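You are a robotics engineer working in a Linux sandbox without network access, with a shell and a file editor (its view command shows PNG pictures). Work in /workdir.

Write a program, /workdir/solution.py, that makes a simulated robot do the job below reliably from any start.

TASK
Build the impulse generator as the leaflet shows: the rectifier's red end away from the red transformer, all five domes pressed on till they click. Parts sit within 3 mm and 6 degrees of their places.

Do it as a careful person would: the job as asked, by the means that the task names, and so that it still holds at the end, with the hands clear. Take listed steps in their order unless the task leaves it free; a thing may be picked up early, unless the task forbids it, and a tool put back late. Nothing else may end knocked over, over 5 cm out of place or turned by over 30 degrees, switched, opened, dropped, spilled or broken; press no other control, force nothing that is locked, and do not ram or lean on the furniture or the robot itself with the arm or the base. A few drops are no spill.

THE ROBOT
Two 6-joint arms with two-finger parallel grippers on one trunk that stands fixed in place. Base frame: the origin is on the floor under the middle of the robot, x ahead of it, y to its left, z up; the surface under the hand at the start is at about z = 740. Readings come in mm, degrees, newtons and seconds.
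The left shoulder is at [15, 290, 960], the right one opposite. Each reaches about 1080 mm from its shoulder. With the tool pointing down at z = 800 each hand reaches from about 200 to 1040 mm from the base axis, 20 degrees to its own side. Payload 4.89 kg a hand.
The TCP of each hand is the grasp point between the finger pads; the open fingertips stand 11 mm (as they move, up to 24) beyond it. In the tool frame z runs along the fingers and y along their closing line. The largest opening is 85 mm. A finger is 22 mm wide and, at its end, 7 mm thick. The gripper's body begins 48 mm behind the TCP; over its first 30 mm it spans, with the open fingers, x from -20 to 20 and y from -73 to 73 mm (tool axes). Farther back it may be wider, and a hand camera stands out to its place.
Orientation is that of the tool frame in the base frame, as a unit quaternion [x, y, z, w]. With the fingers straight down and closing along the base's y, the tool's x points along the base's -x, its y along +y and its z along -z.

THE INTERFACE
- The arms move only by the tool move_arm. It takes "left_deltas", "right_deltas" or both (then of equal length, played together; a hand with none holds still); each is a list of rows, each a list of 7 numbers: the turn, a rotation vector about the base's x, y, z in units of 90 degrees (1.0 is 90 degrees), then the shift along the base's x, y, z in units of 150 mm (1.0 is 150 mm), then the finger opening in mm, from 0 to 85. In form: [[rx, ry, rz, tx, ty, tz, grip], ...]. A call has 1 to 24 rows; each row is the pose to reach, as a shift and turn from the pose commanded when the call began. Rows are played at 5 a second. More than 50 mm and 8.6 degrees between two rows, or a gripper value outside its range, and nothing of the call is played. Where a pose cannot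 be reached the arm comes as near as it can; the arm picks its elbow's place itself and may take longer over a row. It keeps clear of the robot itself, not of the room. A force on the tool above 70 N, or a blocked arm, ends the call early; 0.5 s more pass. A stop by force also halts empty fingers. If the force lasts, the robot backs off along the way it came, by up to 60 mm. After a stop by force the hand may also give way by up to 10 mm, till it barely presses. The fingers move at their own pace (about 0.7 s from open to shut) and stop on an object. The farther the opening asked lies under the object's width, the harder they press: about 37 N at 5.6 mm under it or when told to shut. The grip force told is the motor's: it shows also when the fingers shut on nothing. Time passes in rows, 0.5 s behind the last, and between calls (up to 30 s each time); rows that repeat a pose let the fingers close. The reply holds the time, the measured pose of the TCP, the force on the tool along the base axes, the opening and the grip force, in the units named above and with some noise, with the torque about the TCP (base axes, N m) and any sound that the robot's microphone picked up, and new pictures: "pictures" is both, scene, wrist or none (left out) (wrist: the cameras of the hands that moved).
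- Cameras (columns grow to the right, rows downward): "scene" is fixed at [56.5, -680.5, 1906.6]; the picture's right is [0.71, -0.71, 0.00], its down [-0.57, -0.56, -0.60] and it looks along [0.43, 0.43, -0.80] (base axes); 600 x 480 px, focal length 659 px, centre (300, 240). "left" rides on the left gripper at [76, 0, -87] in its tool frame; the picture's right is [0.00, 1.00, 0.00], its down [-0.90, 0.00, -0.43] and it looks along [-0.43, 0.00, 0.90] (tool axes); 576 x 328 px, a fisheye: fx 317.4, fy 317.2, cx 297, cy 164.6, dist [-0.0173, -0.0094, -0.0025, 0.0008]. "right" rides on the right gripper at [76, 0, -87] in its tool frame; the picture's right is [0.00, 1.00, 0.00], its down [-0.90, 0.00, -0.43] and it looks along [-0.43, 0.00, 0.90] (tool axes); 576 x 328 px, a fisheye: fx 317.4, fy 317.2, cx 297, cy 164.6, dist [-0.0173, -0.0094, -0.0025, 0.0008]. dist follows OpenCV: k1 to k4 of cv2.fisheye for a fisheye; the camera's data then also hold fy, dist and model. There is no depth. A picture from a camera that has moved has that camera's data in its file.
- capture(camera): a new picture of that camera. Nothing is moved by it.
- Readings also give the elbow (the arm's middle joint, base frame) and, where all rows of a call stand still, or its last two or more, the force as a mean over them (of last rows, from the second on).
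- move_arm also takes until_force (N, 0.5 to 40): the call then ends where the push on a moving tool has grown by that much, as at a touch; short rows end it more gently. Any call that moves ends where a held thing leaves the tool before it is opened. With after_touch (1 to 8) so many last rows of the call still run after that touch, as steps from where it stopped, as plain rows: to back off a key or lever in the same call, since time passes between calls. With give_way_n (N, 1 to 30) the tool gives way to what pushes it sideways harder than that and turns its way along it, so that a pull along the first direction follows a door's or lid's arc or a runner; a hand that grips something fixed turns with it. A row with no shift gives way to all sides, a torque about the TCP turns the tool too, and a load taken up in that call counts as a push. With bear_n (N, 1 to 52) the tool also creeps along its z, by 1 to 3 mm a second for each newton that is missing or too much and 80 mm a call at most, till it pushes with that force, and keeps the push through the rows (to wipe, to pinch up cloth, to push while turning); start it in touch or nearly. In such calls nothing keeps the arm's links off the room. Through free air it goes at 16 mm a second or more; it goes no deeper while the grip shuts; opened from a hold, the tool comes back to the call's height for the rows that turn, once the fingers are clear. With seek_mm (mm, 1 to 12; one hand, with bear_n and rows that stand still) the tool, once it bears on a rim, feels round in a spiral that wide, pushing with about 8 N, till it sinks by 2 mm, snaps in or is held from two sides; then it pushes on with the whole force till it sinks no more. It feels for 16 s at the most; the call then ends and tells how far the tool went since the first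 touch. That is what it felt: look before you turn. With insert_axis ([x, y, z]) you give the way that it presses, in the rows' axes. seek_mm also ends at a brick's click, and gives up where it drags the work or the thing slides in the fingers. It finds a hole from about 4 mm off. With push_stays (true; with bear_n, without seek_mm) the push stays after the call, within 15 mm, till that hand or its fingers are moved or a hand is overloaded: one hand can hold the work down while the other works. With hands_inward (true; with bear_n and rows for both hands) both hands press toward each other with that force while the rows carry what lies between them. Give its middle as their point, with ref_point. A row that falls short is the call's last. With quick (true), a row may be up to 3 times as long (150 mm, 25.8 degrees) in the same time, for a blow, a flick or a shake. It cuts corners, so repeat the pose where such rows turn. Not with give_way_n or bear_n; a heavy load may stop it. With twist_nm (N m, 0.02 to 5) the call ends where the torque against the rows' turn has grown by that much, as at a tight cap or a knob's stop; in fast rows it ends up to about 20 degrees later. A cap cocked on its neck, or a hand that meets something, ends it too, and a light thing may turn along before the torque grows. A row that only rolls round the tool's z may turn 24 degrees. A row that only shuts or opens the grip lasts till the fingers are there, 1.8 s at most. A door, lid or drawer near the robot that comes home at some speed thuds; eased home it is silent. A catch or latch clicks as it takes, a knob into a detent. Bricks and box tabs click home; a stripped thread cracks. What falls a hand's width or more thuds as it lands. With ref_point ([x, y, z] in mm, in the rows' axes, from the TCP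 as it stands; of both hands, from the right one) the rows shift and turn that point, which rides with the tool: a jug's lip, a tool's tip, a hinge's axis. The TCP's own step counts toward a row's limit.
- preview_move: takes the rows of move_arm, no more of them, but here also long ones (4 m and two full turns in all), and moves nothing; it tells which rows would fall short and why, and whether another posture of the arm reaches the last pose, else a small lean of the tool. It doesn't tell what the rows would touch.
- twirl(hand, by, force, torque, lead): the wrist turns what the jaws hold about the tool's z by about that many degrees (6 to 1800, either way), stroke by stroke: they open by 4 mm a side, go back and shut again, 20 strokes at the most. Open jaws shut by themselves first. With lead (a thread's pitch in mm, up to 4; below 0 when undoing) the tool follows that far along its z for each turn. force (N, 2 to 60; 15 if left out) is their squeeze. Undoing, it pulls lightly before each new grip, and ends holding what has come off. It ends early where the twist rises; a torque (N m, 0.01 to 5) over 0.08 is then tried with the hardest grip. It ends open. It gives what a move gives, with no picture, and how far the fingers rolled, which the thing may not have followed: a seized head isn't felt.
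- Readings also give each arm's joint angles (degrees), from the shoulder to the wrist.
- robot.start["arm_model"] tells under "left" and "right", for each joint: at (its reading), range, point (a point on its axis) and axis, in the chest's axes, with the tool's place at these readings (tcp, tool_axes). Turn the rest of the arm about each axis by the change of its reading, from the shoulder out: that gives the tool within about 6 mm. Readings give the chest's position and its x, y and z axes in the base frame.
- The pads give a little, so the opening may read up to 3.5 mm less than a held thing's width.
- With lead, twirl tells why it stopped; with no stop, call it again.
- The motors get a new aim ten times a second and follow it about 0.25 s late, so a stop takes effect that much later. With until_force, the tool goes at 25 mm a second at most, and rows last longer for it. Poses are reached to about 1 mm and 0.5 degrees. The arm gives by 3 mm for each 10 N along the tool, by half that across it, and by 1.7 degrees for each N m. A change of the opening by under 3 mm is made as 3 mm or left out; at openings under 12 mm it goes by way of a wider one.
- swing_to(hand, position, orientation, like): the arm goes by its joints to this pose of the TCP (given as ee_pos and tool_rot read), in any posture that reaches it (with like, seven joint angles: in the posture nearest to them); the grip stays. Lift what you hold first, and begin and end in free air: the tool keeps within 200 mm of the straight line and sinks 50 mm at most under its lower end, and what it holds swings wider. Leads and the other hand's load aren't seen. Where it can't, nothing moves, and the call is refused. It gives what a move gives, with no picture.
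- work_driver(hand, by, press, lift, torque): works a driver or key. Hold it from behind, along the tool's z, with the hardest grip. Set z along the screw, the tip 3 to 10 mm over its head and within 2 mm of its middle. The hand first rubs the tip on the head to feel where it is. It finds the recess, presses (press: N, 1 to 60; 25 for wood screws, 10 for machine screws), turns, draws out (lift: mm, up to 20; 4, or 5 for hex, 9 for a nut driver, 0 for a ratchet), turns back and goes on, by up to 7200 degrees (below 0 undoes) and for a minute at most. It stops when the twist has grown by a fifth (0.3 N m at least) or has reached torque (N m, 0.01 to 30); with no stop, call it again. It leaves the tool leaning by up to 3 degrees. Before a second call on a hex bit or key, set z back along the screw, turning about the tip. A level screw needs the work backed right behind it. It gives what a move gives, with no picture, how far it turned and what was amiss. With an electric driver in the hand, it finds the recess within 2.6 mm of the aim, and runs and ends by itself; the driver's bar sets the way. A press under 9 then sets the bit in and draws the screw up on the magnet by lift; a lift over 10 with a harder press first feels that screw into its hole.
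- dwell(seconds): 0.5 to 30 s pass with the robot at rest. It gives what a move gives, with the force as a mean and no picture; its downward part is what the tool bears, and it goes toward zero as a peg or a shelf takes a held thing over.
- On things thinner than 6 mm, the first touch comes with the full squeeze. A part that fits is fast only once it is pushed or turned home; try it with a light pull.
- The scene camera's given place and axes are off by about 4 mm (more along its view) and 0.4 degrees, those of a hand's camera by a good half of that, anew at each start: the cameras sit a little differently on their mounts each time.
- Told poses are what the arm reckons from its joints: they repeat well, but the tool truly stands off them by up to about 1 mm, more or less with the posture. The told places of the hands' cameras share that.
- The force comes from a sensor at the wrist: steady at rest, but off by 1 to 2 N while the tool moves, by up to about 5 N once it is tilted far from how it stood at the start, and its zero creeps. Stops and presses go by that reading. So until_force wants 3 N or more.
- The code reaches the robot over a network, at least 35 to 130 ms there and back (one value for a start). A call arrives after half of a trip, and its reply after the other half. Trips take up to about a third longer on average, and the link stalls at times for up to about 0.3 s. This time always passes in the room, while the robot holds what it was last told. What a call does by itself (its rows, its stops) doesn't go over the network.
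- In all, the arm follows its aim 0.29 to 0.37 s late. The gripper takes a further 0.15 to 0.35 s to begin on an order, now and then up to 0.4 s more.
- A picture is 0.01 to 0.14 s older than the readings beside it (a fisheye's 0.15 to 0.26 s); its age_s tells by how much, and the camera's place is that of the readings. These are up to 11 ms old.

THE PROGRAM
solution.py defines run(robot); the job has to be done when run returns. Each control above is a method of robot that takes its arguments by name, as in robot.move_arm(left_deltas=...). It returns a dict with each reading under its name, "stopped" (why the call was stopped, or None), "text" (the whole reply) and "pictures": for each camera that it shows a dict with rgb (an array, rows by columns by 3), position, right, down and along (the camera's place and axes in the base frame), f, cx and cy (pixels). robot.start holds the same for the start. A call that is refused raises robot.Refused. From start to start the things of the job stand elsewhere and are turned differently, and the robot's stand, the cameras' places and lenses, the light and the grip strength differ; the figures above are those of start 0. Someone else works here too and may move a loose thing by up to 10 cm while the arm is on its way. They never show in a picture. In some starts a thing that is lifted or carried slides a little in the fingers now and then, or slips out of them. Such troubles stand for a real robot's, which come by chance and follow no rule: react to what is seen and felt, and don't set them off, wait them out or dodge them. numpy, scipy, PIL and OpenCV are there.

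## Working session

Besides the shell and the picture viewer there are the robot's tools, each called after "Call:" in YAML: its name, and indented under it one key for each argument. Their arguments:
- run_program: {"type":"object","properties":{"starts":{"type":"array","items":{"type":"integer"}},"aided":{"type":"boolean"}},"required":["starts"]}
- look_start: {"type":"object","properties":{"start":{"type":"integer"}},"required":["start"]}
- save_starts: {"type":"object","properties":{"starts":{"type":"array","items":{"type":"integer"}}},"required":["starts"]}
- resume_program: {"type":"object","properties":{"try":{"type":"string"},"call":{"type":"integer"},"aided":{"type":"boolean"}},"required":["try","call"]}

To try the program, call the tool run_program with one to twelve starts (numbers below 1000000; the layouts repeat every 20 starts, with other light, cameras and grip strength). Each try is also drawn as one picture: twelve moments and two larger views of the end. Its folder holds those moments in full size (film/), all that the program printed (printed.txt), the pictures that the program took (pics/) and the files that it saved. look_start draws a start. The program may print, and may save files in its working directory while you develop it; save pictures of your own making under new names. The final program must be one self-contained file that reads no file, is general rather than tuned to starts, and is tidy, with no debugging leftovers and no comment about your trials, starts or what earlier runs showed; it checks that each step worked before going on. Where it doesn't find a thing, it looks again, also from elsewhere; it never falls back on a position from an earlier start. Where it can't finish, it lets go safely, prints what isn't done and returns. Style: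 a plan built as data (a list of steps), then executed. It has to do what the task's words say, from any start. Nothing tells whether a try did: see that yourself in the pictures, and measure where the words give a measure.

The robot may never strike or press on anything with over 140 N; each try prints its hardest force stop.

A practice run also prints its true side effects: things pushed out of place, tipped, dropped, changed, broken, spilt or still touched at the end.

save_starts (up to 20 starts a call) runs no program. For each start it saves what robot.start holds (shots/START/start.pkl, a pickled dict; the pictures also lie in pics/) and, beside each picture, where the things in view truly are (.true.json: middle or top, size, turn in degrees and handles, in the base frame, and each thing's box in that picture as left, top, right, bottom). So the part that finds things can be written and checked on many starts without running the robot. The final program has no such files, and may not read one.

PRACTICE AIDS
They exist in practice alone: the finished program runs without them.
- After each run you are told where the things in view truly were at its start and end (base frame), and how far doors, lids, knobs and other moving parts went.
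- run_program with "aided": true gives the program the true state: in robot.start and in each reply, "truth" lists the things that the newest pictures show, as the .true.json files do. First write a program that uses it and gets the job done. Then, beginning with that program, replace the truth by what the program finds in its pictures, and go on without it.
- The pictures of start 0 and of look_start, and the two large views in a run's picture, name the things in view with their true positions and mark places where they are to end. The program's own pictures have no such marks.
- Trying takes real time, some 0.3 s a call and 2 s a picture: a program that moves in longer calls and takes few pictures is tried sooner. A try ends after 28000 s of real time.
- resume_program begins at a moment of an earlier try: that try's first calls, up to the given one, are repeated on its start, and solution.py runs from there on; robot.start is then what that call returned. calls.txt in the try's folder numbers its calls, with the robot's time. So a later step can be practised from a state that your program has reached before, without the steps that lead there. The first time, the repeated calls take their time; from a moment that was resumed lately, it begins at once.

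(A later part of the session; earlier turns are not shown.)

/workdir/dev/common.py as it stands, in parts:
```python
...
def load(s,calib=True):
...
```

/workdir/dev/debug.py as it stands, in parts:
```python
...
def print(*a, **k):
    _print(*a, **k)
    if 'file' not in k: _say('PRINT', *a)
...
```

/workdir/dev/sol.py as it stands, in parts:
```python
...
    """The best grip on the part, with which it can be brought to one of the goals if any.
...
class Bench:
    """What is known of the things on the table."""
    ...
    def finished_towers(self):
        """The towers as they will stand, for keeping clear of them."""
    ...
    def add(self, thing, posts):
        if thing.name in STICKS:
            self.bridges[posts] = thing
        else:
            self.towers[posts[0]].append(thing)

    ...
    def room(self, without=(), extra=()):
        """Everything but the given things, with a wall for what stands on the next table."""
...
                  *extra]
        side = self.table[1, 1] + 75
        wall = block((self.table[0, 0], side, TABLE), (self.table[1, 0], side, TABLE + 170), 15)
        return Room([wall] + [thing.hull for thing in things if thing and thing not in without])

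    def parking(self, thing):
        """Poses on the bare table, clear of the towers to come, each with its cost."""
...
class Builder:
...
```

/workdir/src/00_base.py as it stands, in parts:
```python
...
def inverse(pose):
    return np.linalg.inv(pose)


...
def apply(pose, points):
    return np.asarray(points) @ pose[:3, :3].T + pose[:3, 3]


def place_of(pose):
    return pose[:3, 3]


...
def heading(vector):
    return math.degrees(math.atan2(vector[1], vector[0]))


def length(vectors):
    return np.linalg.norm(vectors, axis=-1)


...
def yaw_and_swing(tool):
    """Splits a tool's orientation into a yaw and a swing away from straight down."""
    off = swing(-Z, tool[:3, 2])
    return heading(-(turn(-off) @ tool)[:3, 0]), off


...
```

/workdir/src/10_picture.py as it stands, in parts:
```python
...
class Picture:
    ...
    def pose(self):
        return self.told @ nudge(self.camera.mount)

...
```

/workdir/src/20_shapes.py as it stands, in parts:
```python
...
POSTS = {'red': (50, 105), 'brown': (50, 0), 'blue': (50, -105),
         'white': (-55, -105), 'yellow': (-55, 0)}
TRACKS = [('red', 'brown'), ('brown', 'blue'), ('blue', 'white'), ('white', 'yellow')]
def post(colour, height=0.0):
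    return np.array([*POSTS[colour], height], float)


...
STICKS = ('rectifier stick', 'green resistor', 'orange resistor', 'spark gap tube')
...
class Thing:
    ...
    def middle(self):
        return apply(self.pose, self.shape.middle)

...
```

```bash
cd /workdir/dev && cat > lb.py <<'E'
from common import *
class R: pass
def builder(run,k):
    L=[x for x in pickle.load(open(f'/workdir/runs/{run}/log.pkl','rb')) if x['tag']=='stock']; e=L[k]; F=e['fixed']
    B=Bench(Thing('plate',F['plate']),e['table'],Thing('leaflet',F['leaflet']),None if F['rack'] is None else Thing('rack',F['rack']))
    for n,p in e['built']:
        if n in('socket','transformer'): continue
        if n in STICKS: B.add(Thing(n,p),min(TRACKS,key=lambda t:length((apply(F['plate'],(post(t[0])+post(t[1]))/2)-place_of(p))[:2])))
        else: B.add(Thing(n,p),(min(POSTS,key=lambda c:length((place_of(B.towers[c][0].pose)-place_of(p))[:2])),))
    B.loose=[Thing(*x) for x in e['loose']]
    r=R(); r.start=pickle.load(open('/workdir/shots/0/start.pkl','rb')); b=Builder(r); b.bench=B
    for h in b.hands: h.aim=h.home
    return b,e,len(L)
E
cat > t_stuck.py <<'E'
from lb import *
for run,name,ks in (('015_start2019','rectifier stick',(0,1,3,-1)),('015_start2013','spark gap tube',(3,-1))):
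  for k in ks:
    b,e,n=builder(run,k); B=b.bench; t=[t for t in B.loose if t.name==name][0]
    print(run,k,n,'call',e['call'],t.middle.round(1),'in plate',apply(inverse(B.plate.pose),t.middle).round(1),'heading %.0f tilt %.1f'%(heading(t.pose[:3,2]),math.degrees(math.asin(t.pose[2,2]))))
    T=B.finished_towers()
    for lab,extra,goals in (('now',(),None),('towers',T,None),('now+park',(),B.parking(t))):
        c=choose_grip(b.hands,t,B.room([t],extra),goals); print('   ',lab,round(c.cost,1),c.hand and (c.hand.side,c.opening,place_of(c.tool).round(),np.round(yaw_and_swing(c.tool)[0]),yaw_and_swing(c.tool)[1].round()))
E
python t_stuck.py; sed -n 1,22p ../runs/015_start2019/log.txt | cut -c1-200
```

```text
015_start2019 0 9 call 45 [795.7   0.6 761.7] in plate [50.6 41.5  7.7] heading 10 tilt -5.1
    now 30.0 None
    towers 30.0 None
    now+park 30.0 None
015_start2019 1 9 call 194 [796.4  -0.  762.2] in plate [51.3 40.8  8.2] heading 8 tilt -4.1
    now 30.0 None
    towers 30.0 None
    now+park 30.0 None
015_start2019 3 9 call 326 [795.9  -0.  762.5] in plate [50.8 40.8  8.5] heading 8 tilt -4.4
    now 30.0 None
    towers 30.0 None
    now+park 30.0 None
015_start2019 -1 9 call 817 [796.3   0.2 762.4] in plate [51.2 41.1  8.4] heading 8 tilt -4.7
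    now 30.0 None
    towers 30.0 None
    now+park 30.0 None
015_start2013 3 8 call 430 [ 537.7 -213.4  763. ] in plate [-57.8 -73.1   9. ] heading -169 tilt 1.2
    now 30.0 None
    towers 30.0 None
    now+park 30.0 None
015_start2013 -1 8 call 777 [ 537.7 -213.7  762.6] in plate [-57.7 -73.4   8.6] heading -169 tilt 1.4
    now 30.0 None
    towers 30.0 None
    now+park 30.0 None
[0 0s] start 2019 /workdir/runs/015_start2019
[45 110s] stock 18/18 cpu 53 plate [745.2 -40.9 754. ] [('yello', 874, 192, 787), ('blue ', 1004, 303, 787), ('suppo', 790, 198, 787), ('tail ', 583, 210, 787), ('conne', 698, 171, 757), ('conne', 596
[45 110s] STEP fit the support insulator at brown cpu 61
[49 149s]   close green resistor [ 864.9 -116.4  749. ] moved 1.6 like 0.65 err [-0.1 -0.4  0. ] yaw 0.1 tilt 0.0/90
[54 161s]   picked green resistor by right [ 864.6 -116.2  766.8] yaw 79 off 0 open 18.1 hold [ 0.1  0.  17.8]
[56 166s]   hold green resistor shift [-0.2  0.4 -0.2] turn [-0. -0. -0.] like 0.55 open 18.1 err [-0.1  0.1  0.2] yaw 0.3 tilt 0.1/90 | before err [-0.  -0.2 -0. ] yaw 0.3 tilt 0.1/90
[60 176s]    stop text: stopped in row 10 (right hand): the force on the tool changed by as much as was asked; the commanded pose now lies on the row's line, as far along as the tool got
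[60 176s]    touch [-0.1  0.1 11.9] from goal, F [-0.2  0.3  0.5] open 18.1
[61 177s]   lower green resistor -> True at [581.1  66.3 766.6] yaw 30 off 0 part [581.   66.6 749. ]
[68 191s]   close spark gap tube [ 699.6 -222.4  749. ] moved 0.3 like 0.66 err [ 0.6 -0.4  0. ] yaw -0.1 tilt 0.0/126
[72 202s]   picked spark gap tube by right [ 690.9 -217.9  770.9] yaw -3 off 12 open 17.0 hold [-8.9 -0.  22.3]
[74 206s]   hold spark gap tube shift [-0.1  0.7 -0. ] turn [-0.  0. -0.] like 0.54 open 17.0 err [ 0.1  0.5 -0.1] yaw 0.1 tilt 0.1/145 | before err [-0.  -0.2 -0.2] yaw 0.1 tilt 0.1/145
[78 216s]    touch [ 0.4 -0.1 12.6] from goal, F [ 0.6 -0.1  0.4] open 17.0
[79 217s]   lower spark gap tube -> True at [ 572.  -386.5  771. ] yaw 0 off 6 part [ 581.  -383.5  749. ]
[85 229s]   close support insulator [790.6 197.4 787. ] moved 0.3 like 0.51 err [ 0.6 -0.6  0. ] yaw -1.3 tilt 0.0/0
[89 237s]   picked support insulator by left [790.6 197.2 814.8] yaw 0 off 0 open 37.7 hold [-0.3  0.  74.8]
[91 242s]   hold support insulator shift [ 0.  -0.2 -0.2] turn [ 0.  -0.  -0.9] like 0.78 open 37.7 err [ 0.3 -0.2  0.3] yaw -0.8 tilt 0.4/0 | before err [ 0.4 -0.1  0.1] yaw -1.7 tilt 0.4/0
[95 248s]    touch [ 0.3  0.  12.3] from goal, F [-0.9  0.2  0.6] open 37.7
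[96 249s]   lower support insulator -> True at [795.  -40.5 834.6] yaw -36 off 0 part [794.8 -40.6 807. ]
[99 254s]   sits True off seat [-0.2  0.   0. ] like 0.46 err [-0.5 -0.6  0. ] yaw 0.0 tilt 0.0/0
[99 254s] STEP fit the blue capacitor at blue cpu 88
[101 259s]   close blue capacitor [1003.4  302.8  787. ] moved 0.6 like 0.83 err [ 0.4 -0.2  0. ] yaw -0.3 tilt 0.0/0
```

View /workdir/runs/015_start2019/film.png

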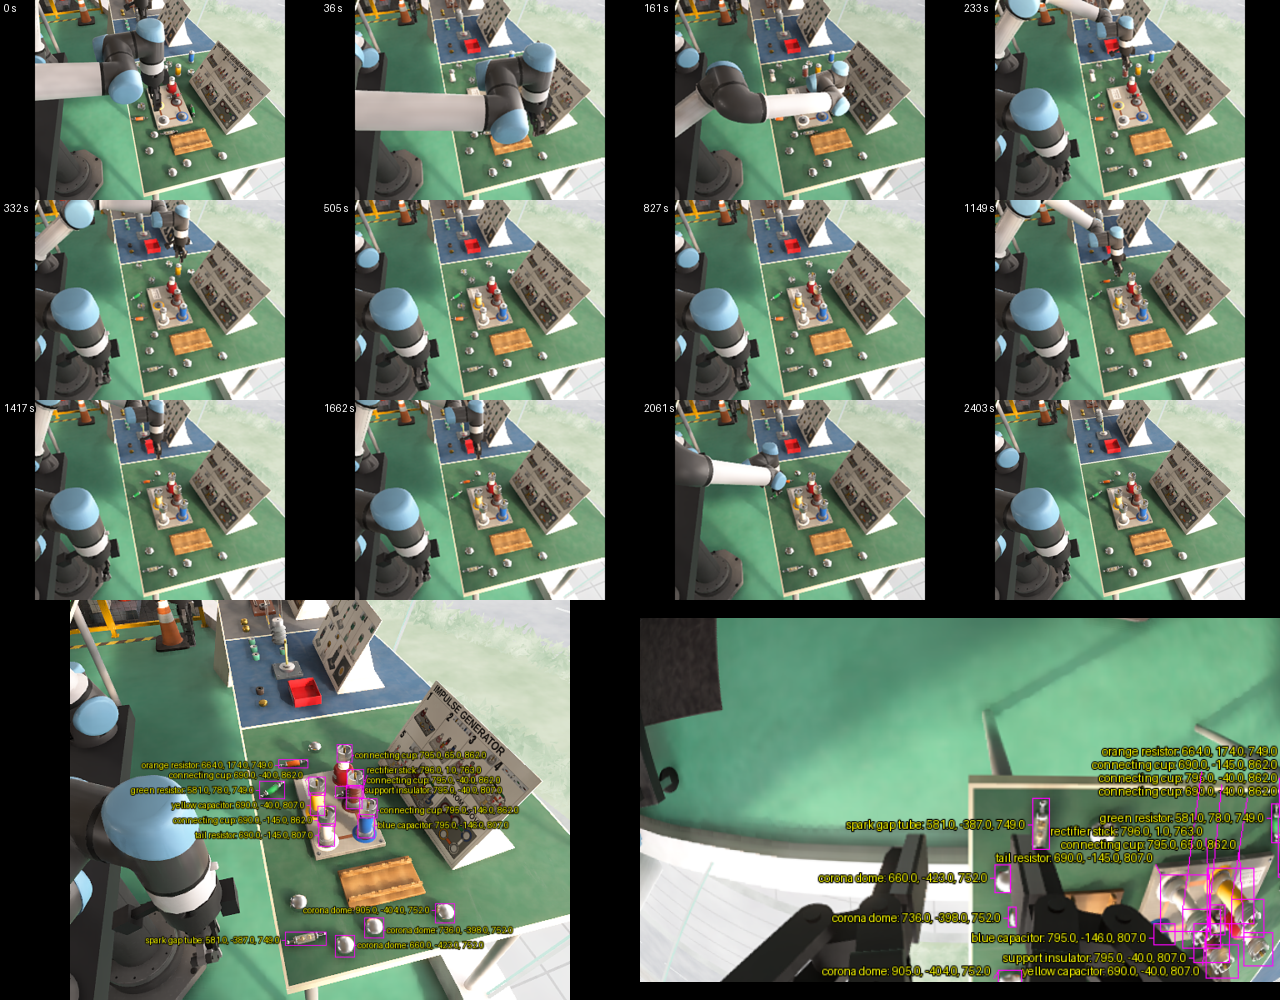

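```bash
cd /workdir && ls src dev && wc -l src/*.py && cat src/00_base.py src/20_shapes.py
```

```text
dev:
c1.py
calib.pkl
cam.py
collect.py
common.py
debug.py
e1.py
e2.py
e3.py
ev.sh
found0.pkl
found1.pkl
found10.pkl
found11.pkl
found12.pkl
found13.pkl
found14.pkl
found15.pkl
found16.pkl
found17.pkl
found18.pkl
found19.pkl
found2.pkl
found3.pkl
found4.pkl
found5.pkl
found6.pkl
found7.pkl
found8.pkl
found9.pkl
fs.py
lb.py
m1.py
m2.py
m3.py
m4.npy
m4.py
meas.py
mk.sh
mont.py
ov.py
par.sh
pv.py
rl.py
sol.py
src_011
src_mid
t_close.py
t_fall.py
t_find.py
t_grip.py
t_hold.py
t_low.py
t_plan.py
t_plate.py
t_spark.py
t_stats.py
t_stick.py
t_stick2.py
t_stock.py
t_stuck.py
t_take.py
t_take2.py
t_yaw.py
tf.sh
v1.py
v10.py
v11.py
v12.py
v13.py
v14.py
v15.py
v2.py
v3.py
v4.py
v5.py
v6.py
v7.py
v8.py
v9.py
xlib.py

src:
00_base.py
10_picture.py
20_shapes.py
30_fit.py
40_find.py
50_hand.py
60_plan.py
70_bench.py
80_job.py
  165 src/00_base.py
  108 src/10_picture.py
  317 src/20_shapes.py
  130 src/30_fit.py
  332 src/40_find.py
  133 src/50_hand.py
  179 src/60_plan.py
  117 src/70_bench.py
  475 src/80_job.py
 1956 total
"""Build the impulse generator: columns, cups, sticks and domes, in the leaflet's order.

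Lengths are in mm, angles in degrees, forces in N. A pose is a 4 x 4 matrix.
"""
import itertools
import math
from collections import Counter
from contextlib import suppress
from dataclasses import dataclass
from functools import cached_property

import cv2
import numpy as np
from scipy.spatial import cKDTree
from scipy.spatial.transform import Rotation

# ------------------------------------------------------------------ geometry

X, Y, Z = np.eye(3)


def shift(vector):
    pose = np.eye(4)
    pose[:3, 3] = vector
    return pose


def turn(vector):
    """The pose turned by this rotation vector."""
    pose = np.eye(4)
    pose[:3, :3] = cv2.Rodrigues(np.radians(np.asarray(vector, float)))[0]
    return pose


def turned_about(place, yaw):
    """The motion that turns about the upright line through this place."""
    return shift(place) @ turn(Z * yaw) @ shift(-place)


def rotation_vector(pose):
    return Rotation.from_matrix(pose[:3, :3]).as_rotvec(degrees=True)


def nudge(six):
    """The pose for three shifts and three turns."""
    return shift(six[:3]) @ turn(six[3:6])


def inverse(pose):
    return np.linalg.inv(pose)


def angle_between(first, second):
    return length(rotation_vector(first @ inverse(second)))


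def apply(pose, points):
    return np.asarray(points) @ pose[:3, :3].T + pose[:3, 3]


def place_of(pose):
    return pose[:3, 3]


def at_height(pose, height):
    return shift(Z * (height - pose[2, 3])) @ pose


def heading(vector):
    return math.degrees(math.atan2(vector[1], vector[0]))


def length(vectors):
    return np.linalg.norm(vectors, axis=-1)


def unit(vectors):
    return vectors / (length(vectors)[..., None] + 1e-12)


def wrap(angle, period=360):
    return (angle + period / 2) % period - period / 2


def swing(start, end):
    """The rotation vector of the least turn from one unit vector to another."""
    axis = np.cross(start, end)
    axis = axis if axis.any() else 1e-9 * X
    return unit(axis) * math.degrees(math.atan2(length(axis), start @ end))


def tool_pose(place, yaw=0.0, lean=0.0, roll=0.0):
    """Fingers down, turned by yaw; lean swings them away from the camera, roll sideways."""
    return shift(place) @ turn(Z * yaw) @ turn(Y * (180 - lean)) @ turn(X * roll)


def yaw_and_swing(tool):
    """Splits a tool's orientation into a yaw and a swing away from straight down."""
    off = swing(-Z, tool[:3, 2])
    return heading(-(turn(-off) @ tool)[:3, 0]), off


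def between(start, end, share):
    """A tool pose on the way between two; the yaw never goes round the back."""
    (yaw0, off0), (yaw1, off1) = yaw_and_swing(start), yaw_and_swing(end)
    place = place_of(start) + share * (place_of(end) - place_of(start))
    off = off0 + share * (off1 - off0)
    return shift(place) @ turn(off) @ tool_pose((0, 0, 0), yaw0 + share * (yaw1 - yaw0))


def fingertip(opening):
    """How far the fingertips stand beyond the TCP."""
    return float(np.interp(opening, (18, 30, 42, 60, 85), (24, 23.3, 22.1, 18.8, 10.6)))


def finger_boxes(opening, closed=None):
    """The fingers and their links as boxes (low corner, high corner) in the tool frame.

    With closed, the boxes hold all that the fingers sweep between the two openings.
    """
    closed = opening if closed is None else closed
    inner, outer, tip = closed / 2, opening / 2, fingertip(closed)
    one_side = [((-11, inner, tip - 32), (11, outer + 7.5, tip)),
                ((-14, inner, tip - 44), (14, outer + 18, tip - 32)),
                ((-20, inner, -50), (20, outer + 32, tip - 44)),
                ((-20, 0, -95), (20, max(62, outer + 32), -43))]
    boxes = np.array(one_side, float)
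    mirrored = boxes.copy()
    mirrored[:, :, 1] = -boxes[:, ::-1, 1]
    return np.concatenate([boxes, mirrored])


def block(low, high, spacing):
    """Points that fill a box, its faces included."""
    steps = [np.linspace(a, b, math.ceil((b - a) / spacing) + 1) for a, b in zip(low, high)]
    return np.array(list(itertools.product(*steps)))


BODY_BOXES = np.array([((-32, -42, -100), (32, 42, -60)), ((-60, -44, -200), (44, 44, -90)),
                       ((44, -24, -125), (105, 24, -66))], float)


class Gripper:
    """A gripper as it stands, which hides things and is in the way."""
    name = 'gripper'

    def __init__(self, tool, opening):
        self.tool, self.boxes = tool, finger_boxes(opening)

    @cached_property
    def hull(self):
        return apply(self.tool, np.vstack([block(*box, 4) for box in self.boxes]
                                          + [block(*box, 10) for box in BODY_BOXES]))

    def hides(self, points, eye):
        to_tool = inverse(self.tool)
        eye = apply(to_tool, eye)
        rays, hidden = apply(to_tool, points) - eye + 1e-9, np.zeros(len(points), bool)
        for low, high in self.boxes:
            first, second = (low - 0.7 - eye) / rays, (high + 0.7 - eye) / rays
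            enter, leave = np.minimum(first, second).max(1), np.maximum(first, second).min(1)
            hidden |= enter < np.minimum(leave, 1)
        return hidden


# ------------------------------------------------------------------ the kit

def ring(radius, height, spacing=1.6):
    """Points on a circle about the z axis, each with its direction, as rows of six."""
    count = 4 * math.ceil(math.pi * radius / spacing / 2)
    angles = (np.arange(count) + 0.5) * 2 * math.pi / count
    cos, sin = np.cos(angles), np.sin(angles)
    return np.column_stack([radius * cos, radius * sin, height + 0 * cos, -sin, cos, 0 * cos])


def line(start, end, spacing=1.6, margin=0.0):
    start, end = np.array(start, float), np.array(end, float)
    way, span = unit(end - start), length(end - start) - 2 * margin
    count = math.ceil(span / spacing)
    steps = margin + (np.arange(count) + 0.5) * span / count
    return np.column_stack([start + steps[:, None] * way, np.tile(way, (count, 1))])


def frame_of(half_x, half_y, height, spacing):
    corners = [(half_x * a, half_y * b, height) for a, b in ((1, 1), (-1, 1), (-1, -1), (1, -1))]
    return np.vstack([line(corners[k - 1], corners[k], spacing, 4) for k in range(4)])


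def moved(curve, pose):
    return np.column_stack([apply(pose, curve[:, :3]), curve[:, 3:] @ pose[:3, :3].T])


def fourfold(*curves):
    return np.vstack([moved(curve, turn(Z * 90 * k)) for curve in curves for k in range(4)])


def square_hole(half):
    return fourfold(line((half, -half, 0), (half, half, 0), 1.0, 0.7))


def arc(radius, middle, half_height, angles, paint):
    return [(radius * math.cos(math.radians(a)), middle + half_height * math.sin(math.radians(a)),
             paint) for a in angles]


class Shape:
    """A turned part. Its outline runs from the foot's middle to the top's as (r, z, paint).

    It may have a square stud (half width, foot, top), four slots (half width, floor, rim,
    inner radius), another shape that shows through it, and curves on its sole.
    """

    def __init__(self, outline, creases, square=None, slots=None, inside=None, sole=()):
        self.outline = np.array([point[:2] for point in outline], float)
        self.square, self.slots, self.inside, self.sole = square, slots, inside, sole
        self.radius = self.outline[:, 0].max()
        self.foot, self.top = self.outline[:, 1].min(), self.outline[:, 1].max()
        curves = [np.zeros((0, 6))] + [ring(*crease) for crease in creases]
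        if square:
            half, foot, self.top = square
            curves.append(fourfold(line((half, -half, self.top), (half, half, self.top), 0.6, 0.7),
                                   line((half, -half, foot), (half, half, foot), 0.6, 0.7),
                                   line((half, half, foot), (half, half, self.top), 0.6, 0.7)))
        if slots:
            half, floor, rim, inner = slots
            near, far = (math.sqrt(r * r - half * half) for r in (inner, self.radius))
            curves = [curve[~self.in_slot(curve[:, :3], 0.5)] for curve in curves]
            for side in (-half, half):
                curves.append(fourfold(line((near, side, rim), (far, side, rim), 0.4, 0.5),
                                       line((near, side, floor), (near, side, rim), 1.2, 1),
                                       line((far, side, floor), (far, side, rim), 1.2, 1)))
        self.creases = np.vstack(curves)
        self.middle = Z * (self.foot + self.top) / 2
        section = np.zeros((int(4 * (self.top - self.foot)) + 9, int(4 * self.radius) + 9), np.uint8)
        cv2.fillPoly(section, [np.rint(4 * (self.outline - (0, self.foot - 1))).astype(int)], 1)
        self.section = cv2.erode(section, np.ones((5, 5), np.uint8))
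        pieces = [(line((*start[:2], 0), (*end[:2], 0)), end[2])
                  for start, end in zip(outline, outline[1:])]
        self.rims = np.vstack([piece[:, [0, 1, 4, 3]] * (1, 1, 1, -1) for piece, _ in pieces])
        self.rim_paints = [paint for piece, paint in pieces for _ in piece]
        self.paints = sorted({'grey' if paint == 'metal' else paint for paint in self.rim_paints
                              if paint} | set(inside.paints if inside else ()))

    def in_slot(self, points, margin=0.0):
        half, floor, _, inner = self.slots
        across = np.abs(points[..., :2])
        return ((across.min(-1) < half + margin) & (across.max(-1) > inner / 2)
                & (points[..., 2] > floor - margin))

    def contains(self, points):
        rows = np.clip(np.rint(4 * (points[..., 2] - self.foot + 1)), 0, len(self.section) - 1)
        columns = np.minimum(np.rint(4 * length(points[..., :2])), self.section.shape[1] - 1)
        solid = self.section[rows.astype(int), columns.astype(int)] > 0
        if self.slots:
            solid &= ~self.in_slot(points, 0.4)
        if self.square:
            half, foot, top = self.square
            solid |= ((np.abs(points[..., :2]).max(-1) < half - 0.3)
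                      & (points[..., 2] > foot - 1) & (points[..., 2] < top - 0.3))
        return solid

    def unhidden(self, points, eye):
        """Which of the shape's own points the eye sees."""
        steps = np.geomspace(1, 90, 36)[:, None, None]
        return ~self.contains(points + steps * unit(eye - points)).any(0)

    def hides(self, points, eye):
        """Which points lie behind the cylinder round the shape."""
        rays = eye - points + 1e-6
        ends = (np.array([[self.foot], [self.outline[:, 1].max()]]) - points[:, 2]) / rays[:, 2]
        enter, leave = np.maximum(ends.min(0), 0), np.minimum(ends.max(0), 1)
        share = np.clip(-(points * rays)[:, :2].sum(1) / length(rays[:, :2]) ** 2, enter, leave)
        return (enter < leave) & (length((points + share[:, None] * rays)[:, :2]) < self.radius + 1)

    def edges(self, eye):
        """The creases and the contour as seen from the eye, all in the part's own frame."""
        r, z, out, up = self.rims[self.rims[:, 2] > 0.1].T
        cos = (r - up * (eye[2] - z) / out) / (length(eye[:2]) + 1e-6)
        r, z, out, up, cos = (v[np.abs(cos) < 1] for v in (r, z, out, up, cos))
        curves = [self.creases, *(self.sole if unit(eye)[2] < 0.3 else ())]
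        for sign in (-1, 1):
            angle = math.atan2(eye[1], eye[0]) + sign * np.arccos(cos)
            points = np.column_stack([r * np.cos(angle), r * np.sin(angle), z])
            normals = np.column_stack([out * np.cos(angle), out * np.sin(angle), up])
            contour = np.column_stack([points, unit(np.cross(normals, eye - points))])
            curves.append(contour[~self.in_slot(points)] if self.slots else contour)
        curves = np.vstack(curves)
        curves = curves[self.unhidden(curves[:, :3], eye)]
        return np.vstack([curves, self.inside.edges(eye)]) if self.inside else curves

    @cached_property
    def skin(self):
        """Points on the surface, their normals and their paints."""
        points, normals, paints = [], [], []
        for (r, z, out, up), paint in zip(self.rims[::2], self.rim_paints[::2]):
            around = ring(max(r, 0.1), z, 3.5)[:, :3]
            if self.slots:
                around = around[~self.in_slot(around)]
            points.append(around)
            normals.append(out * unit(around * (1, 1, 0)) + up * Z)
            paints += [paint] * len(around)
        return np.vstack(points), np.vstack(normals), np.array(paints)

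    @cached_property
    def hull(self):
        return np.vstack([self.skin[0], self.creases[::2, :3]])

    def patches(self, eye, up):
        """The painted surface points that face the eye, and their paints.

        Metal looks grey where it faces up; elsewhere it mirrors the table.
        """
        points, normals, paints = self.skin
        paints = np.where(paints == 'metal', np.where(normals @ up > 0.6, 'grey', ''), paints)
        facing = ((normals * unit(eye - points)).sum(1) > 0.45) & (paints != '')
        facing[facing] = self.unhidden(points[facing], eye)
        both = [(points[facing], paints[facing])]
        if self.inside:
            both.append(self.inside.patches(eye, up))
        return tuple(np.concatenate(lists) for lists in zip(*both))


class DomeShape(Shape):
    """A smooth cap on a short cylinder: its contour is that of an ellipsoid."""

    def __init__(self, radius=21, skirt=9, top=24):
        self.axes, self.centre = np.array([radius, radius, top - skirt], float), skirt * Z
        super().__init__([(0, 0, ''), (radius, 0, 'metal')]
                         + arc(radius, skirt, top - skirt, range(0, 91, 15), 'metal'),
                         [(radius, 0)], sole=[ring(3.6, 0, 0.8)])

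    def edges(self, eye):
        toward = (eye - self.centre) / self.axes
        near = 1 / length(toward)
        contour = moved(ring(math.sqrt(1 - near * near), near, 0.06), turn(swing(Z, unit(toward))))
        contour = contour * np.tile(self.axes, 2) + np.r_[self.centre, 0, 0, 0]
        contour[:, 3:] = unit(contour[:, 3:])
        rest = super().edges(eye)
        contour = contour[contour[:, 2] > self.centre[2]]
        return np.vstack([contour[self.unhidden(contour[:, :3], eye)],
                          rest[rest[:, 2] < self.centre[2]]])


class Board:
    """A flat-sided thing: a rim that shows on the sides away from the eye, marks and a hull."""

    def __init__(self, rim, marks, hull):
        self.rim, self.marks, self.hull = rim, np.vstack([np.zeros((0, 6)), *marks]), hull

    def edges(self, eye):
        outward = np.cross(self.rim[:, 3:], Z)
        return np.vstack([self.marks, self.rim[((eye - self.rim[:, :3]) * outward).sum(1) < 0]])

    def hides(self, points, eye):
        return np.zeros(len(points), bool)


def column_shape(paint, radius):
    outline = [(0, 0, ''), (20, 0, 'metal'), (20, 18, 'metal'), (radius, 18, ''),
               (radius, 76, paint), (17, 76, ''), (17.1, 84, 'metal'), (0, 84, 'metal')]
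    return Shape(outline, [(20, 0), (20.2, 18), (17, 76), (17.1, 84)], square=(4.9, 84, 94),
                 sole=[square_hole(7.5)])


def stick_shape(*bands, inside=None):
    """A stick along z; the bands give the paint up to each height of its barrel."""
    ball = arc(4.25, 41.4, 4.25, range(-50, 91, 20), 'grey')
    tail = [(r, -z, paint) for r, z, paint in ball[::-1]]
    barrel = [(9, z, paint) for z, paint in bands]
    outline = tail + [(2.6, -27.1, ''), (8.4, -27.1, '')] + barrel + [(2.6, 27.1, '')] + ball
    return Shape(outline, [(8.4, -27.1)] + [(9, z) for z, _ in bands], inside=inside)


# The plate's frame lies in the middle of its top face.
PLATE_HALF, PLATE_THICK = (95, 150), 14
POSTS = {'red': (50, 105), 'brown': (50, 0), 'blue': (50, -105),
         'white': (-55, -105), 'yellow': (-55, 0)}
TRACKS = [('red', 'brown'), ('brown', 'blue'), ('blue', 'white'), ('white', 'yellow')]


def post(colour, height=0.0):
    return np.array([*POSTS[colour], height], float)


def plate_shape():
    marks = [moved(ring(33, 0.3, 2.5), shift(post(colour))) for colour in list(POSTS)[1:]]
    for first, second in TRACKS:
        side = 4.5 * np.cross(Z, unit(post(second) - post(first)))
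        marks += [line(post(first, 0.2) + sign * side, post(second, 0.2) + sign * side, 2.5, 36)
                  for sign in (-1, 1)]
    x, y = PLATE_HALF
    return Board(frame_of(x, y, 0, 6), marks, block((-x, -y, 0), (x, y, 0), 4))


def rack_shape():
    rails = [block((-95, side - 3.5, 12), (95, side + 3.5, 28), 4) for side in (-35, 35)]
    return Board(frame_of(95, 55, 8, 4), [], np.vstack([block((-95, -55, 8), (95, 55, 8), 4), *rails]))


def leaflet_shape(half=210, run=143, rise=265):
    """A tent; its frame lies in the middle of the front foot. The hull has a margin."""
    corners = [(0, -half, 0), (0, half, 0), (run, half, rise), (run, -half, rise)]
    shares = np.linspace(0, 1, 34)
    face = [block((run * s - 10, -half - 30, rise * s), (run * s - 10, half + 30, rise * s), 9)
            for s in shares]
    sides = [block((run * s, y, rise * s), (run * (2 - s), y, rise * s), 9)
             for s in shares for y in (-half - 30, half + 30)]
    return Board(np.zeros((0, 6)), [line(corners[k - 1], corners[k], 5, 4) for k in range(4)],
                 np.vstack(face + sides))


SPARK_BALLS = Shape([point for middle in (-8, 8)
                     for point in arc(5.3, middle, 5.3, range(-90, 91, 30), 'pale brass')], [])
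SHAPES = {
    'plate': plate_shape(),
    'rack': rack_shape(),
    'leaflet': leaflet_shape(),
    'socket': Shape([(0, 0, ''), (24, 0, ''), (24, 6, ''), (0, 6, 'grey')],
                    [(33, 0.3), (24, 6)], square=(6.7, 6, 20.5)),
    'transformer': Shape([(0, 0, ''), (32, 0, ''), (32, 4, ''), (30, 4, ''), (30, 42, 'red'),
                          (25, 48, 'red'), (15, 48, 'red'), (15, 82, ''), (17, 82, ''),
                          (17.1, 90, ''), (0, 90, 'grey')],
                         [(17, 82), (17.1, 90)], square=(4.9, 90, 100)),
    'support insulator': column_shape('brown', 18),
    'blue capacitor': column_shape('blue', 18),
    'tail resistor': column_shape('grey', 13),
    'yellow capacitor': column_shape('yellow', 18),
    'connecting cup': Shape([(0, 0, ''), (21, 0, 'metal'), (21.1, 26, 'metal'), (17.8, 26, 'metal'),
                             (17.8, 13, ''), (2.9, 13, 'metal'), (2.9, 32.5, 'brass'),
                             (1.8, 34, 'brass'), (0, 34, 'brass')],
                            [(21.2, 26), (17.8, 26)], slots=(4.6, 13, 26, 17.8),
                            sole=[ring(21, 0), square_hole(5.7)]),
    'rectifier stick': stick_shape((-21, 'grey'), (10, 'black'), (27.3, 'red')),
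    'green resistor': stick_shape((-21, 'grey'), (21, 'green'), (27.1, 'grey')),
    'spark gap tube': stick_shape((-21, 'grey'), (21, 'glass'), (27.1, 'grey'), inside=SPARK_BALLS),
    'orange resistor': stick_shape((-21, 'grey'), (21, 'orange'), (27.1, 'grey')),
    'corona dome': DomeShape(),
}
COLUMNS = ('yellow capacitor', 'blue capacitor', 'support insulator', 'tail resistor')
STICKS = ('rectifier stick', 'green resistor', 'orange resistor', 'spark gap tube')
CUP, DOME = 'connecting cup', 'corona dome'
WIDTHS = {**dict.fromkeys(COLUMNS, 36.0), 'tail resistor': 34.0, CUP: 42.0, DOME: 42.0,
          **dict.fromkeys(STICKS, 18.0)}


@dataclass(eq=False)
class Thing:
    name: str
    pose: np.ndarray

    @property
    def shape(self):
        return SHAPES[self.name]

    @property
    def middle(self):
        return apply(self.pose, self.shape.middle)

    @property
    def hull(self):
        return apply(self.pose, self.shape.hull)

    @property
    def fallen(self):
        """Whether a round part stands anything but level."""
        return self.name not in STICKS and self.pose[2, 2] < 0.9999

    @property
    def toppled(self):
        """Whether it has fallen so far that one hand can't set it upright."""
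        return self.fallen and self.pose[2, 2] < 0.7

    @property
    def width(self):
        """Its width where it is gripped; a toppled column is taken by its foot."""
        return 40.0 if self.name in COLUMNS and self.toppled else WIDTHS[self.name]

    def hides(self, points, eye):
        to_own = inverse(self.pose)
        return self.shape.hides(apply(to_own, points), apply(to_own, eye))
```

```bash
cd /workdir && cat src/60_plan.py src/70_bench.py
```

```text
# ------------------------------------------------------------------ choosing grips and ways

CORNERS = np.array(list(itertools.product((0, 1), repeat=3)))


def way_in(tool):
    """The pose from which the open fingers slide round a part: up, but along the pads."""
    return shift(20 * unit(Z - tool[2, 1] * tool[:3, 1])) @ tool


def hover(tool):
    """The pose over a grip from which the camera sees the part well."""
    return at_height(way_in(tool), max(TABLE + 145, tool[2, 3] + 65))


class Room:
    """What a hand has to keep clear of."""

    def __init__(self, hulls):
        self.points = np.vstack(hulls)
        self.tree = cKDTree(self.points)

    def gap(self, hand, tool, opening, closed=None, axial=1.0):
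        """The room left round the hand and the wrist, up to 25 mm.

        Room ahead of the fingers counts axial times, since heights are known better.
        """
        boxes = np.concatenate([finger_boxes(opening, closed), BODY_BOXES])
        low, high = boxes[:, 0], boxes[:, 1]
        lowest = apply(tool, low[:, None] + CORNERS * (high - low)[:, None])[..., 2].min()
        if lowest < TABLE + 1:
            return lowest - TABLE - 1
        local = apply(inverse(tool), self.points)
        local = local[((local > low.min(0) - 25) & (local < high.max(0) + 25)).all(1), None]
        beyond = np.maximum(low - local, local - high - 0.75 * Z)
        gaps = length(np.maximum(beyond, 0) * (1, 1, axial)) + np.minimum(beyond.max(-1), 0)
        joints, _ = hand.wrist(tool)
        forearm = joints[2] + 250 * unit(hand.shoulder + 100 * Z - joints[2])
        links = np.linspace(joints, np.vstack([joints[1:], forearm]), 6).reshape(-1, 3)
        return min(gaps.min(initial=25), self.tree.query(links)[0].min() - 55)

    def load_gap(self, thing):
        return self.tree.query(thing.hull[::3], distance_upper_bound=40)[0].min()

    def entry(self, hand, tool, width, leeway=0.0):
        """The cost of bringing the fingers round a part here, and the opening for that."""
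        best, tool = (math.inf, None), shift(Z * leeway) @ tool
        for slack in (2.5, 4.5, 7.0):
            opening, gap = width + 2 * slack, 1.5 * slack
            for pose in (tool, way_in(tool), between(way_in(tool), hover(tool), 0.4), hover(tool)):
                gap = min(gap, self.gap(hand, pose, opening, width, axial=8) + leeway)
                if gap < 1:
                    return best
            best = min(best, (10 / min(gap, 10) - 1, opening), key=lambda option: option[0])
            if gap < 1.5 * slack:
                break
        return best

    def route(self, hand, goal):
        """The poses by which the hand gets to the goal: up, across and down."""
        def clear(pose):
            if hand.strain(pose) == math.inf or self.gap(hand, pose, max(hand.opening, hand.grip)) < 8:
                return False
            return not hand.load or self.load_gap(Thing(hand.load.name, pose @ hand.hold)) > 10

        start = hand.aim
        if length((place_of(goal) - place_of(start))[:2]) < 60:
            if all(clear(between(start, goal, share)) for share in np.linspace(0.1, 1, 10)):
                return [goal]
        for height, back in itertools.product((CRUISE, HIGH + 40), (0, 90, 180, 300)):
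            first, last = (at_height(pose, max(height, pose[2, 3])) for pose in (start, goal))
            drawn = [shift(-X * min(back, max(pose[0, 3] - 400, 0))) @ pose for pose in (first, last)]
            poses = [first, *(drawn if back else ()), last]
            if all(clear(between(a, b, share)) for a, b in zip(poses, poses[1:])
                   for share in np.linspace(0, 1, 15)[1:-1]):
                return poses + [goal]
        raise Setback('there is no free way for the hand')


def stick_grips(thing, tip):
    for yaw, lean, roll, along, bite in itertools.product(
            (0, 180), (-24, -12, 0, 12, 24), range(-36, 37, 12), range(-18, 19, 9), (7, 4.5, 2)):
        frame = thing.pose @ inverse(LYING) @ shift(X * along) @ turn(X * roll)
        yield ((along / 12) ** 2 + ((7 - bite) / 2.5) ** 2,
               frame @ tool_pose((0, 0, 0), yaw, lean) @ shift(Z * (bite - tip)))


def top_grips(thing, tip):
    frame = shift(place_of(thing.pose)) @ turn(swing(Z, thing.pose[:3, 2]))
    for yaw, lean in itertools.product(range(-150, 151, 10), (-24, -12, 0, 8, 16, 24, 32)):
        slant = math.radians(abs(lean))
        lowest = tip * math.cos(slant) + 11 * math.sin(slant)
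        height = 75 if thing.name in COLUMNS else lowest + (6 if thing.name == CUP else 2)
        yield 0.0, frame @ tool_pose(Z * height, yaw, lean)


def offering_lean(hold):
    """The tool's lean that shows a toppled part's top to the other hand, if the wrist has one."""
    upright = math.degrees(math.atan2(-hold[0, 2], -hold[2, 2])) % 360
    return min(upright - 5, 142) if 85 < upright < 183 else None


def toppled_grips(thing, tip):
    """Grips that leave the top free; those are cheap with which it can be turned upward."""
    waist = {CUP: 13.0, DOME: 4.5}.get(thing.name, 9.0)
    for yaw, lean, bite in itertools.product(range(0, 360, 12), range(0, 360, 10), (12, 8, 4)):
        grip = tool_pose(Z * waist, yaw, lean) @ shift(Z * (bite - tip))
        if (thing.pose @ grip)[2, 2] < -0.75:
            offer = offering_lean(inverse(grip))
            yield (((lean - offer) / 20) ** 2 if offer else 9) + ((12 - bite) / 5) ** 2, thing.pose @ grip


def grips(thing):
    """The tool poses that would grip the part, each with its cost."""
    kind = stick_grips if thing.name in STICKS else toppled_grips if thing.toppled else top_grips
    return kind(thing, fingertip(thing.width))


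def alike(name, pose):
    """The poses in which the part does as well as in this one."""
    if name in STICKS:
        ends = (0,) if name == 'rectifier stick' else (0, 180)
        return [pose @ turn(X * end) @ turn(Z * spin) for end in ends for spin in range(-48, 49, 12)]
    return [pose @ turn(Z * yaw) for yaw in range(0, 360, 10 if name == DOME else 90)]


@dataclass
class Choice:
    """A hand's pose at one end of a move, with the opening to come or leave with."""
    cost: float
    hand: Hand = None
    tool: np.ndarray = None
    opening: float = None


def full_strain(hand, tool):
    strain = hand.strain(tool)
    return strain if strain == math.inf or hand.strain(at_height(tool, CRUISE)) < math.inf else math.inf


def choose_release(hand, width, hold, goals, room, limit=math.inf, leeway=0.0):
    """The best way to bring a part that is held so to one of the goals (cost, pose)."""
    best, to_tool = Choice(limit), inverse(hold)
    options = [(cost + full_strain(hand, goal @ to_tool), goal @ to_tool)
               for cost, goal in goals if cost < limit]
    for cost, tool in sorted(options, key=lambda option: option[0]):
        if cost >= best.cost:
            break
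        squeeze, opening = room.entry(hand, tool, width, leeway)
        if cost + squeeze < best.cost:
            best = Choice(cost + squeeze, hand, tool, opening)
    return best


def choose_grip(hands, thing, room, goals=None, ready=None):
    """The best grip on the part, with which it can be brought to one of the goals if any.

    A ready hand is over the part already and would rather not turn.
    """
    options = []
    for (cost, tool), hand in itertools.product(grips(thing), hands):
        if ready:
            cost += angle_between(tool, hand.aim) / 100 if hand is ready else 2
        options.append((cost + full_strain(hand, tool), hand, tool))
    best, tried = Choice(30.0), 0
    for cost, hand, tool in sorted(options, key=lambda option: option[0]):
        if cost >= best.cost or (best.hand and tried > 40):
            break
        squeeze, opening = room.entry(hand, tool, thing.width)
        cost += squeeze
        if goals and cost < best.cost:
            hold, tried = inverse(tool) @ thing.pose, tried + 1
            release = choose_release(hand, thing.width, hold, goals, room, best.cost - cost)
            cost += release.cost if release.hand else math.inf
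        if cost < best.cost:
            best = Choice(cost, hand, tool, opening)
    return best


# ------------------------------------------------------------------ the bench

SEATS = {'socket': 6.0, 'transformer': 90.6, **dict.fromkeys(COLUMNS, 84.6), CUP: 26.0}
STICK_SEAT = 19.0           # a stick's axis over the foot of its cups
KIT = Counter({**dict.fromkeys(COLUMNS + STICKS, 1), CUP: 5, DOME: 5})


def seat_on(name, bases):
    """The pose of a part that sits on these parts; a stick's red end points to the second."""
    if name in STICKS:
        first, second = (place_of(base.pose) for base in bases)
        return shift((first + second) / 2 + Z * STICK_SEAT) @ turn(Z * heading(second - first)) @ LYING
    return bases[0].pose @ shift(Z * SEATS[bases[0].name])


def rests(thing, spot):
    """The ways to put a part down here, each as the poses that take up the same room.

    What has toppled stays so, but lies across the table, which suits either wrist.
    """
    if thing.toppled:
        attitude = turn(Z * -heading(thing.pose[:3, 2])) @ thing.pose
        return [[grounded(thing.shape, turn(Z * yaw) @ attitude, spot)] for yaw in (-90, 90)]
    poses = [shift(spot) @ turn(Z * yaw) for yaw in range(0, 360, 30)]
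    if thing.name in STICKS:
        return [[pose @ shift(Z * 9) @ LYING @ turn(Z * spin) for spin in range(-36, 37, 18)]
                for pose in poses]
    return [poses]


class Bench:
    """What is known of the things on the table."""

    def __init__(self, plate, table, leaflet, rack):
        self.plate, self.table, self.leaflet, self.rack = plate, table, leaflet, rack
        self.towers = {colour: [Thing('transformer' if colour == 'red' else 'socket',
                                      plate.pose @ shift(post(colour)))] for colour in POSTS}
        self.bridges, self.loose, self.clicked = {}, [], set()
        self.grippers = []                      # of a hand that holds a part up for the other

    @property
    def built(self):
        return sum(self.towers.values(), list(self.bridges.values()))

    @property
    def wanted(self):
        return KIT - Counter(thing.name for thing in self.built)

    def ground(self, place):
        """The height of what lies under this place: the plate, the rack's board or the table."""
        for thing, half, top in ((self.plate, PLATE_HALF, PLATE_THICK), (self.rack, (95, 55), 8)):
            if thing and (np.abs(apply(inverse(thing.pose), place)[:2]) < half).all():
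                return TABLE + top
        return TABLE

    def finished_towers(self):
        """The towers as they will stand, for keeping clear of them."""
        parts, cups = [], {}
        for colour, (base, *_) in self.towers.items():
            for name in (CUP, DOME) if colour == 'red' else (COLUMNS[0], CUP, DOME):
                base = Thing(name, seat_on(name, [base]))
                parts.append(base)
            cups[colour] = parts[-2]
        return parts + [Thing(STICKS[0], seat_on(STICKS[0], [cups[colour] for colour in track]))
                        for track in TRACKS]

    def bases(self, posts):
        return [self.towers[colour][-1] for colour in posts]

    def has(self, name, posts):
        return posts in self.bridges or self.towers[posts[0]][-1].name == name

    def add(self, thing, posts):
        if thing.name in STICKS:
            self.bridges[posts] = thing
        else:
            self.towers[posts[0]].append(thing)

    def forget(self, name, posts):
        if self.has(name, posts):
            self.bridges.pop(posts) if name in STICKS else self.towers[posts[0]].pop()

    def match(self, thing, pictures, extra=()):
        others = [other for other in (*self.built, *self.loose, *self.grippers, *extra)
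                  if other is not thing and other.name != 'socket']
        return Match(thing.shape, pictures, others)

    def room(self, without=(), extra=()):
        """Everything but the given things, with a wall for what stands on the next table."""
        things = [self.plate, self.leaflet, self.rack, *self.built, *self.loose, *self.grippers,
                  *extra]
        side = self.table[1, 1] + 75
        wall = block((self.table[0, 0], side, TABLE), (self.table[1, 0], side, TABLE + 170), 15)
        return Room([wall] + [thing.hull for thing in things if thing and thing not in without])

    def parking(self, thing):
        """Poses on the bare table, clear of the towers to come, each with its cost."""
        room = self.room([thing], self.finished_towers())
        spots = block((*self.table[0] + 50, TABLE), (*self.table[1] - 50, TABLE), 12)
        spots = spots[apply(inverse(self.leaflet.pose), spots)[:, 0] < -30]
        heights = room.points[:, 2] - TABLE
        gaps, tall_gaps = (cKDTree(room.points[(heights >= low) & (heights < 150), :2])
                           .query(spots[:, :2])[0] for low in (0, 60))
        costs = (120 / np.clip(gaps, 1, 60) + 300 / np.clip(tall_gaps, 1, 140)
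                 + length(spots - place_of(self.plate.pose)) / 400)
        costs[gaps < thing.shape.radius + 16] = math.inf
        goals = []
        for side in (1, -1) * 5:
            best = np.where(spots[:, 1] * side > 0, costs, math.inf).argmin()
            spot, cost = spots[best], costs[best]
            costs[length(spots - spot) < 60] = math.inf
            for poses in rests(thing, spot) if cost < math.inf else ():
                gap = room.load_gap(Thing(thing.name, poses[0]))
                goals += [(cost + 30 / min(gap, 30) - 1, pose) for pose in poses if gap > 14]
        least = min([cost for cost, _ in goals], default=0)
        return [(cost - least, pose) for cost, pose in goals]
```

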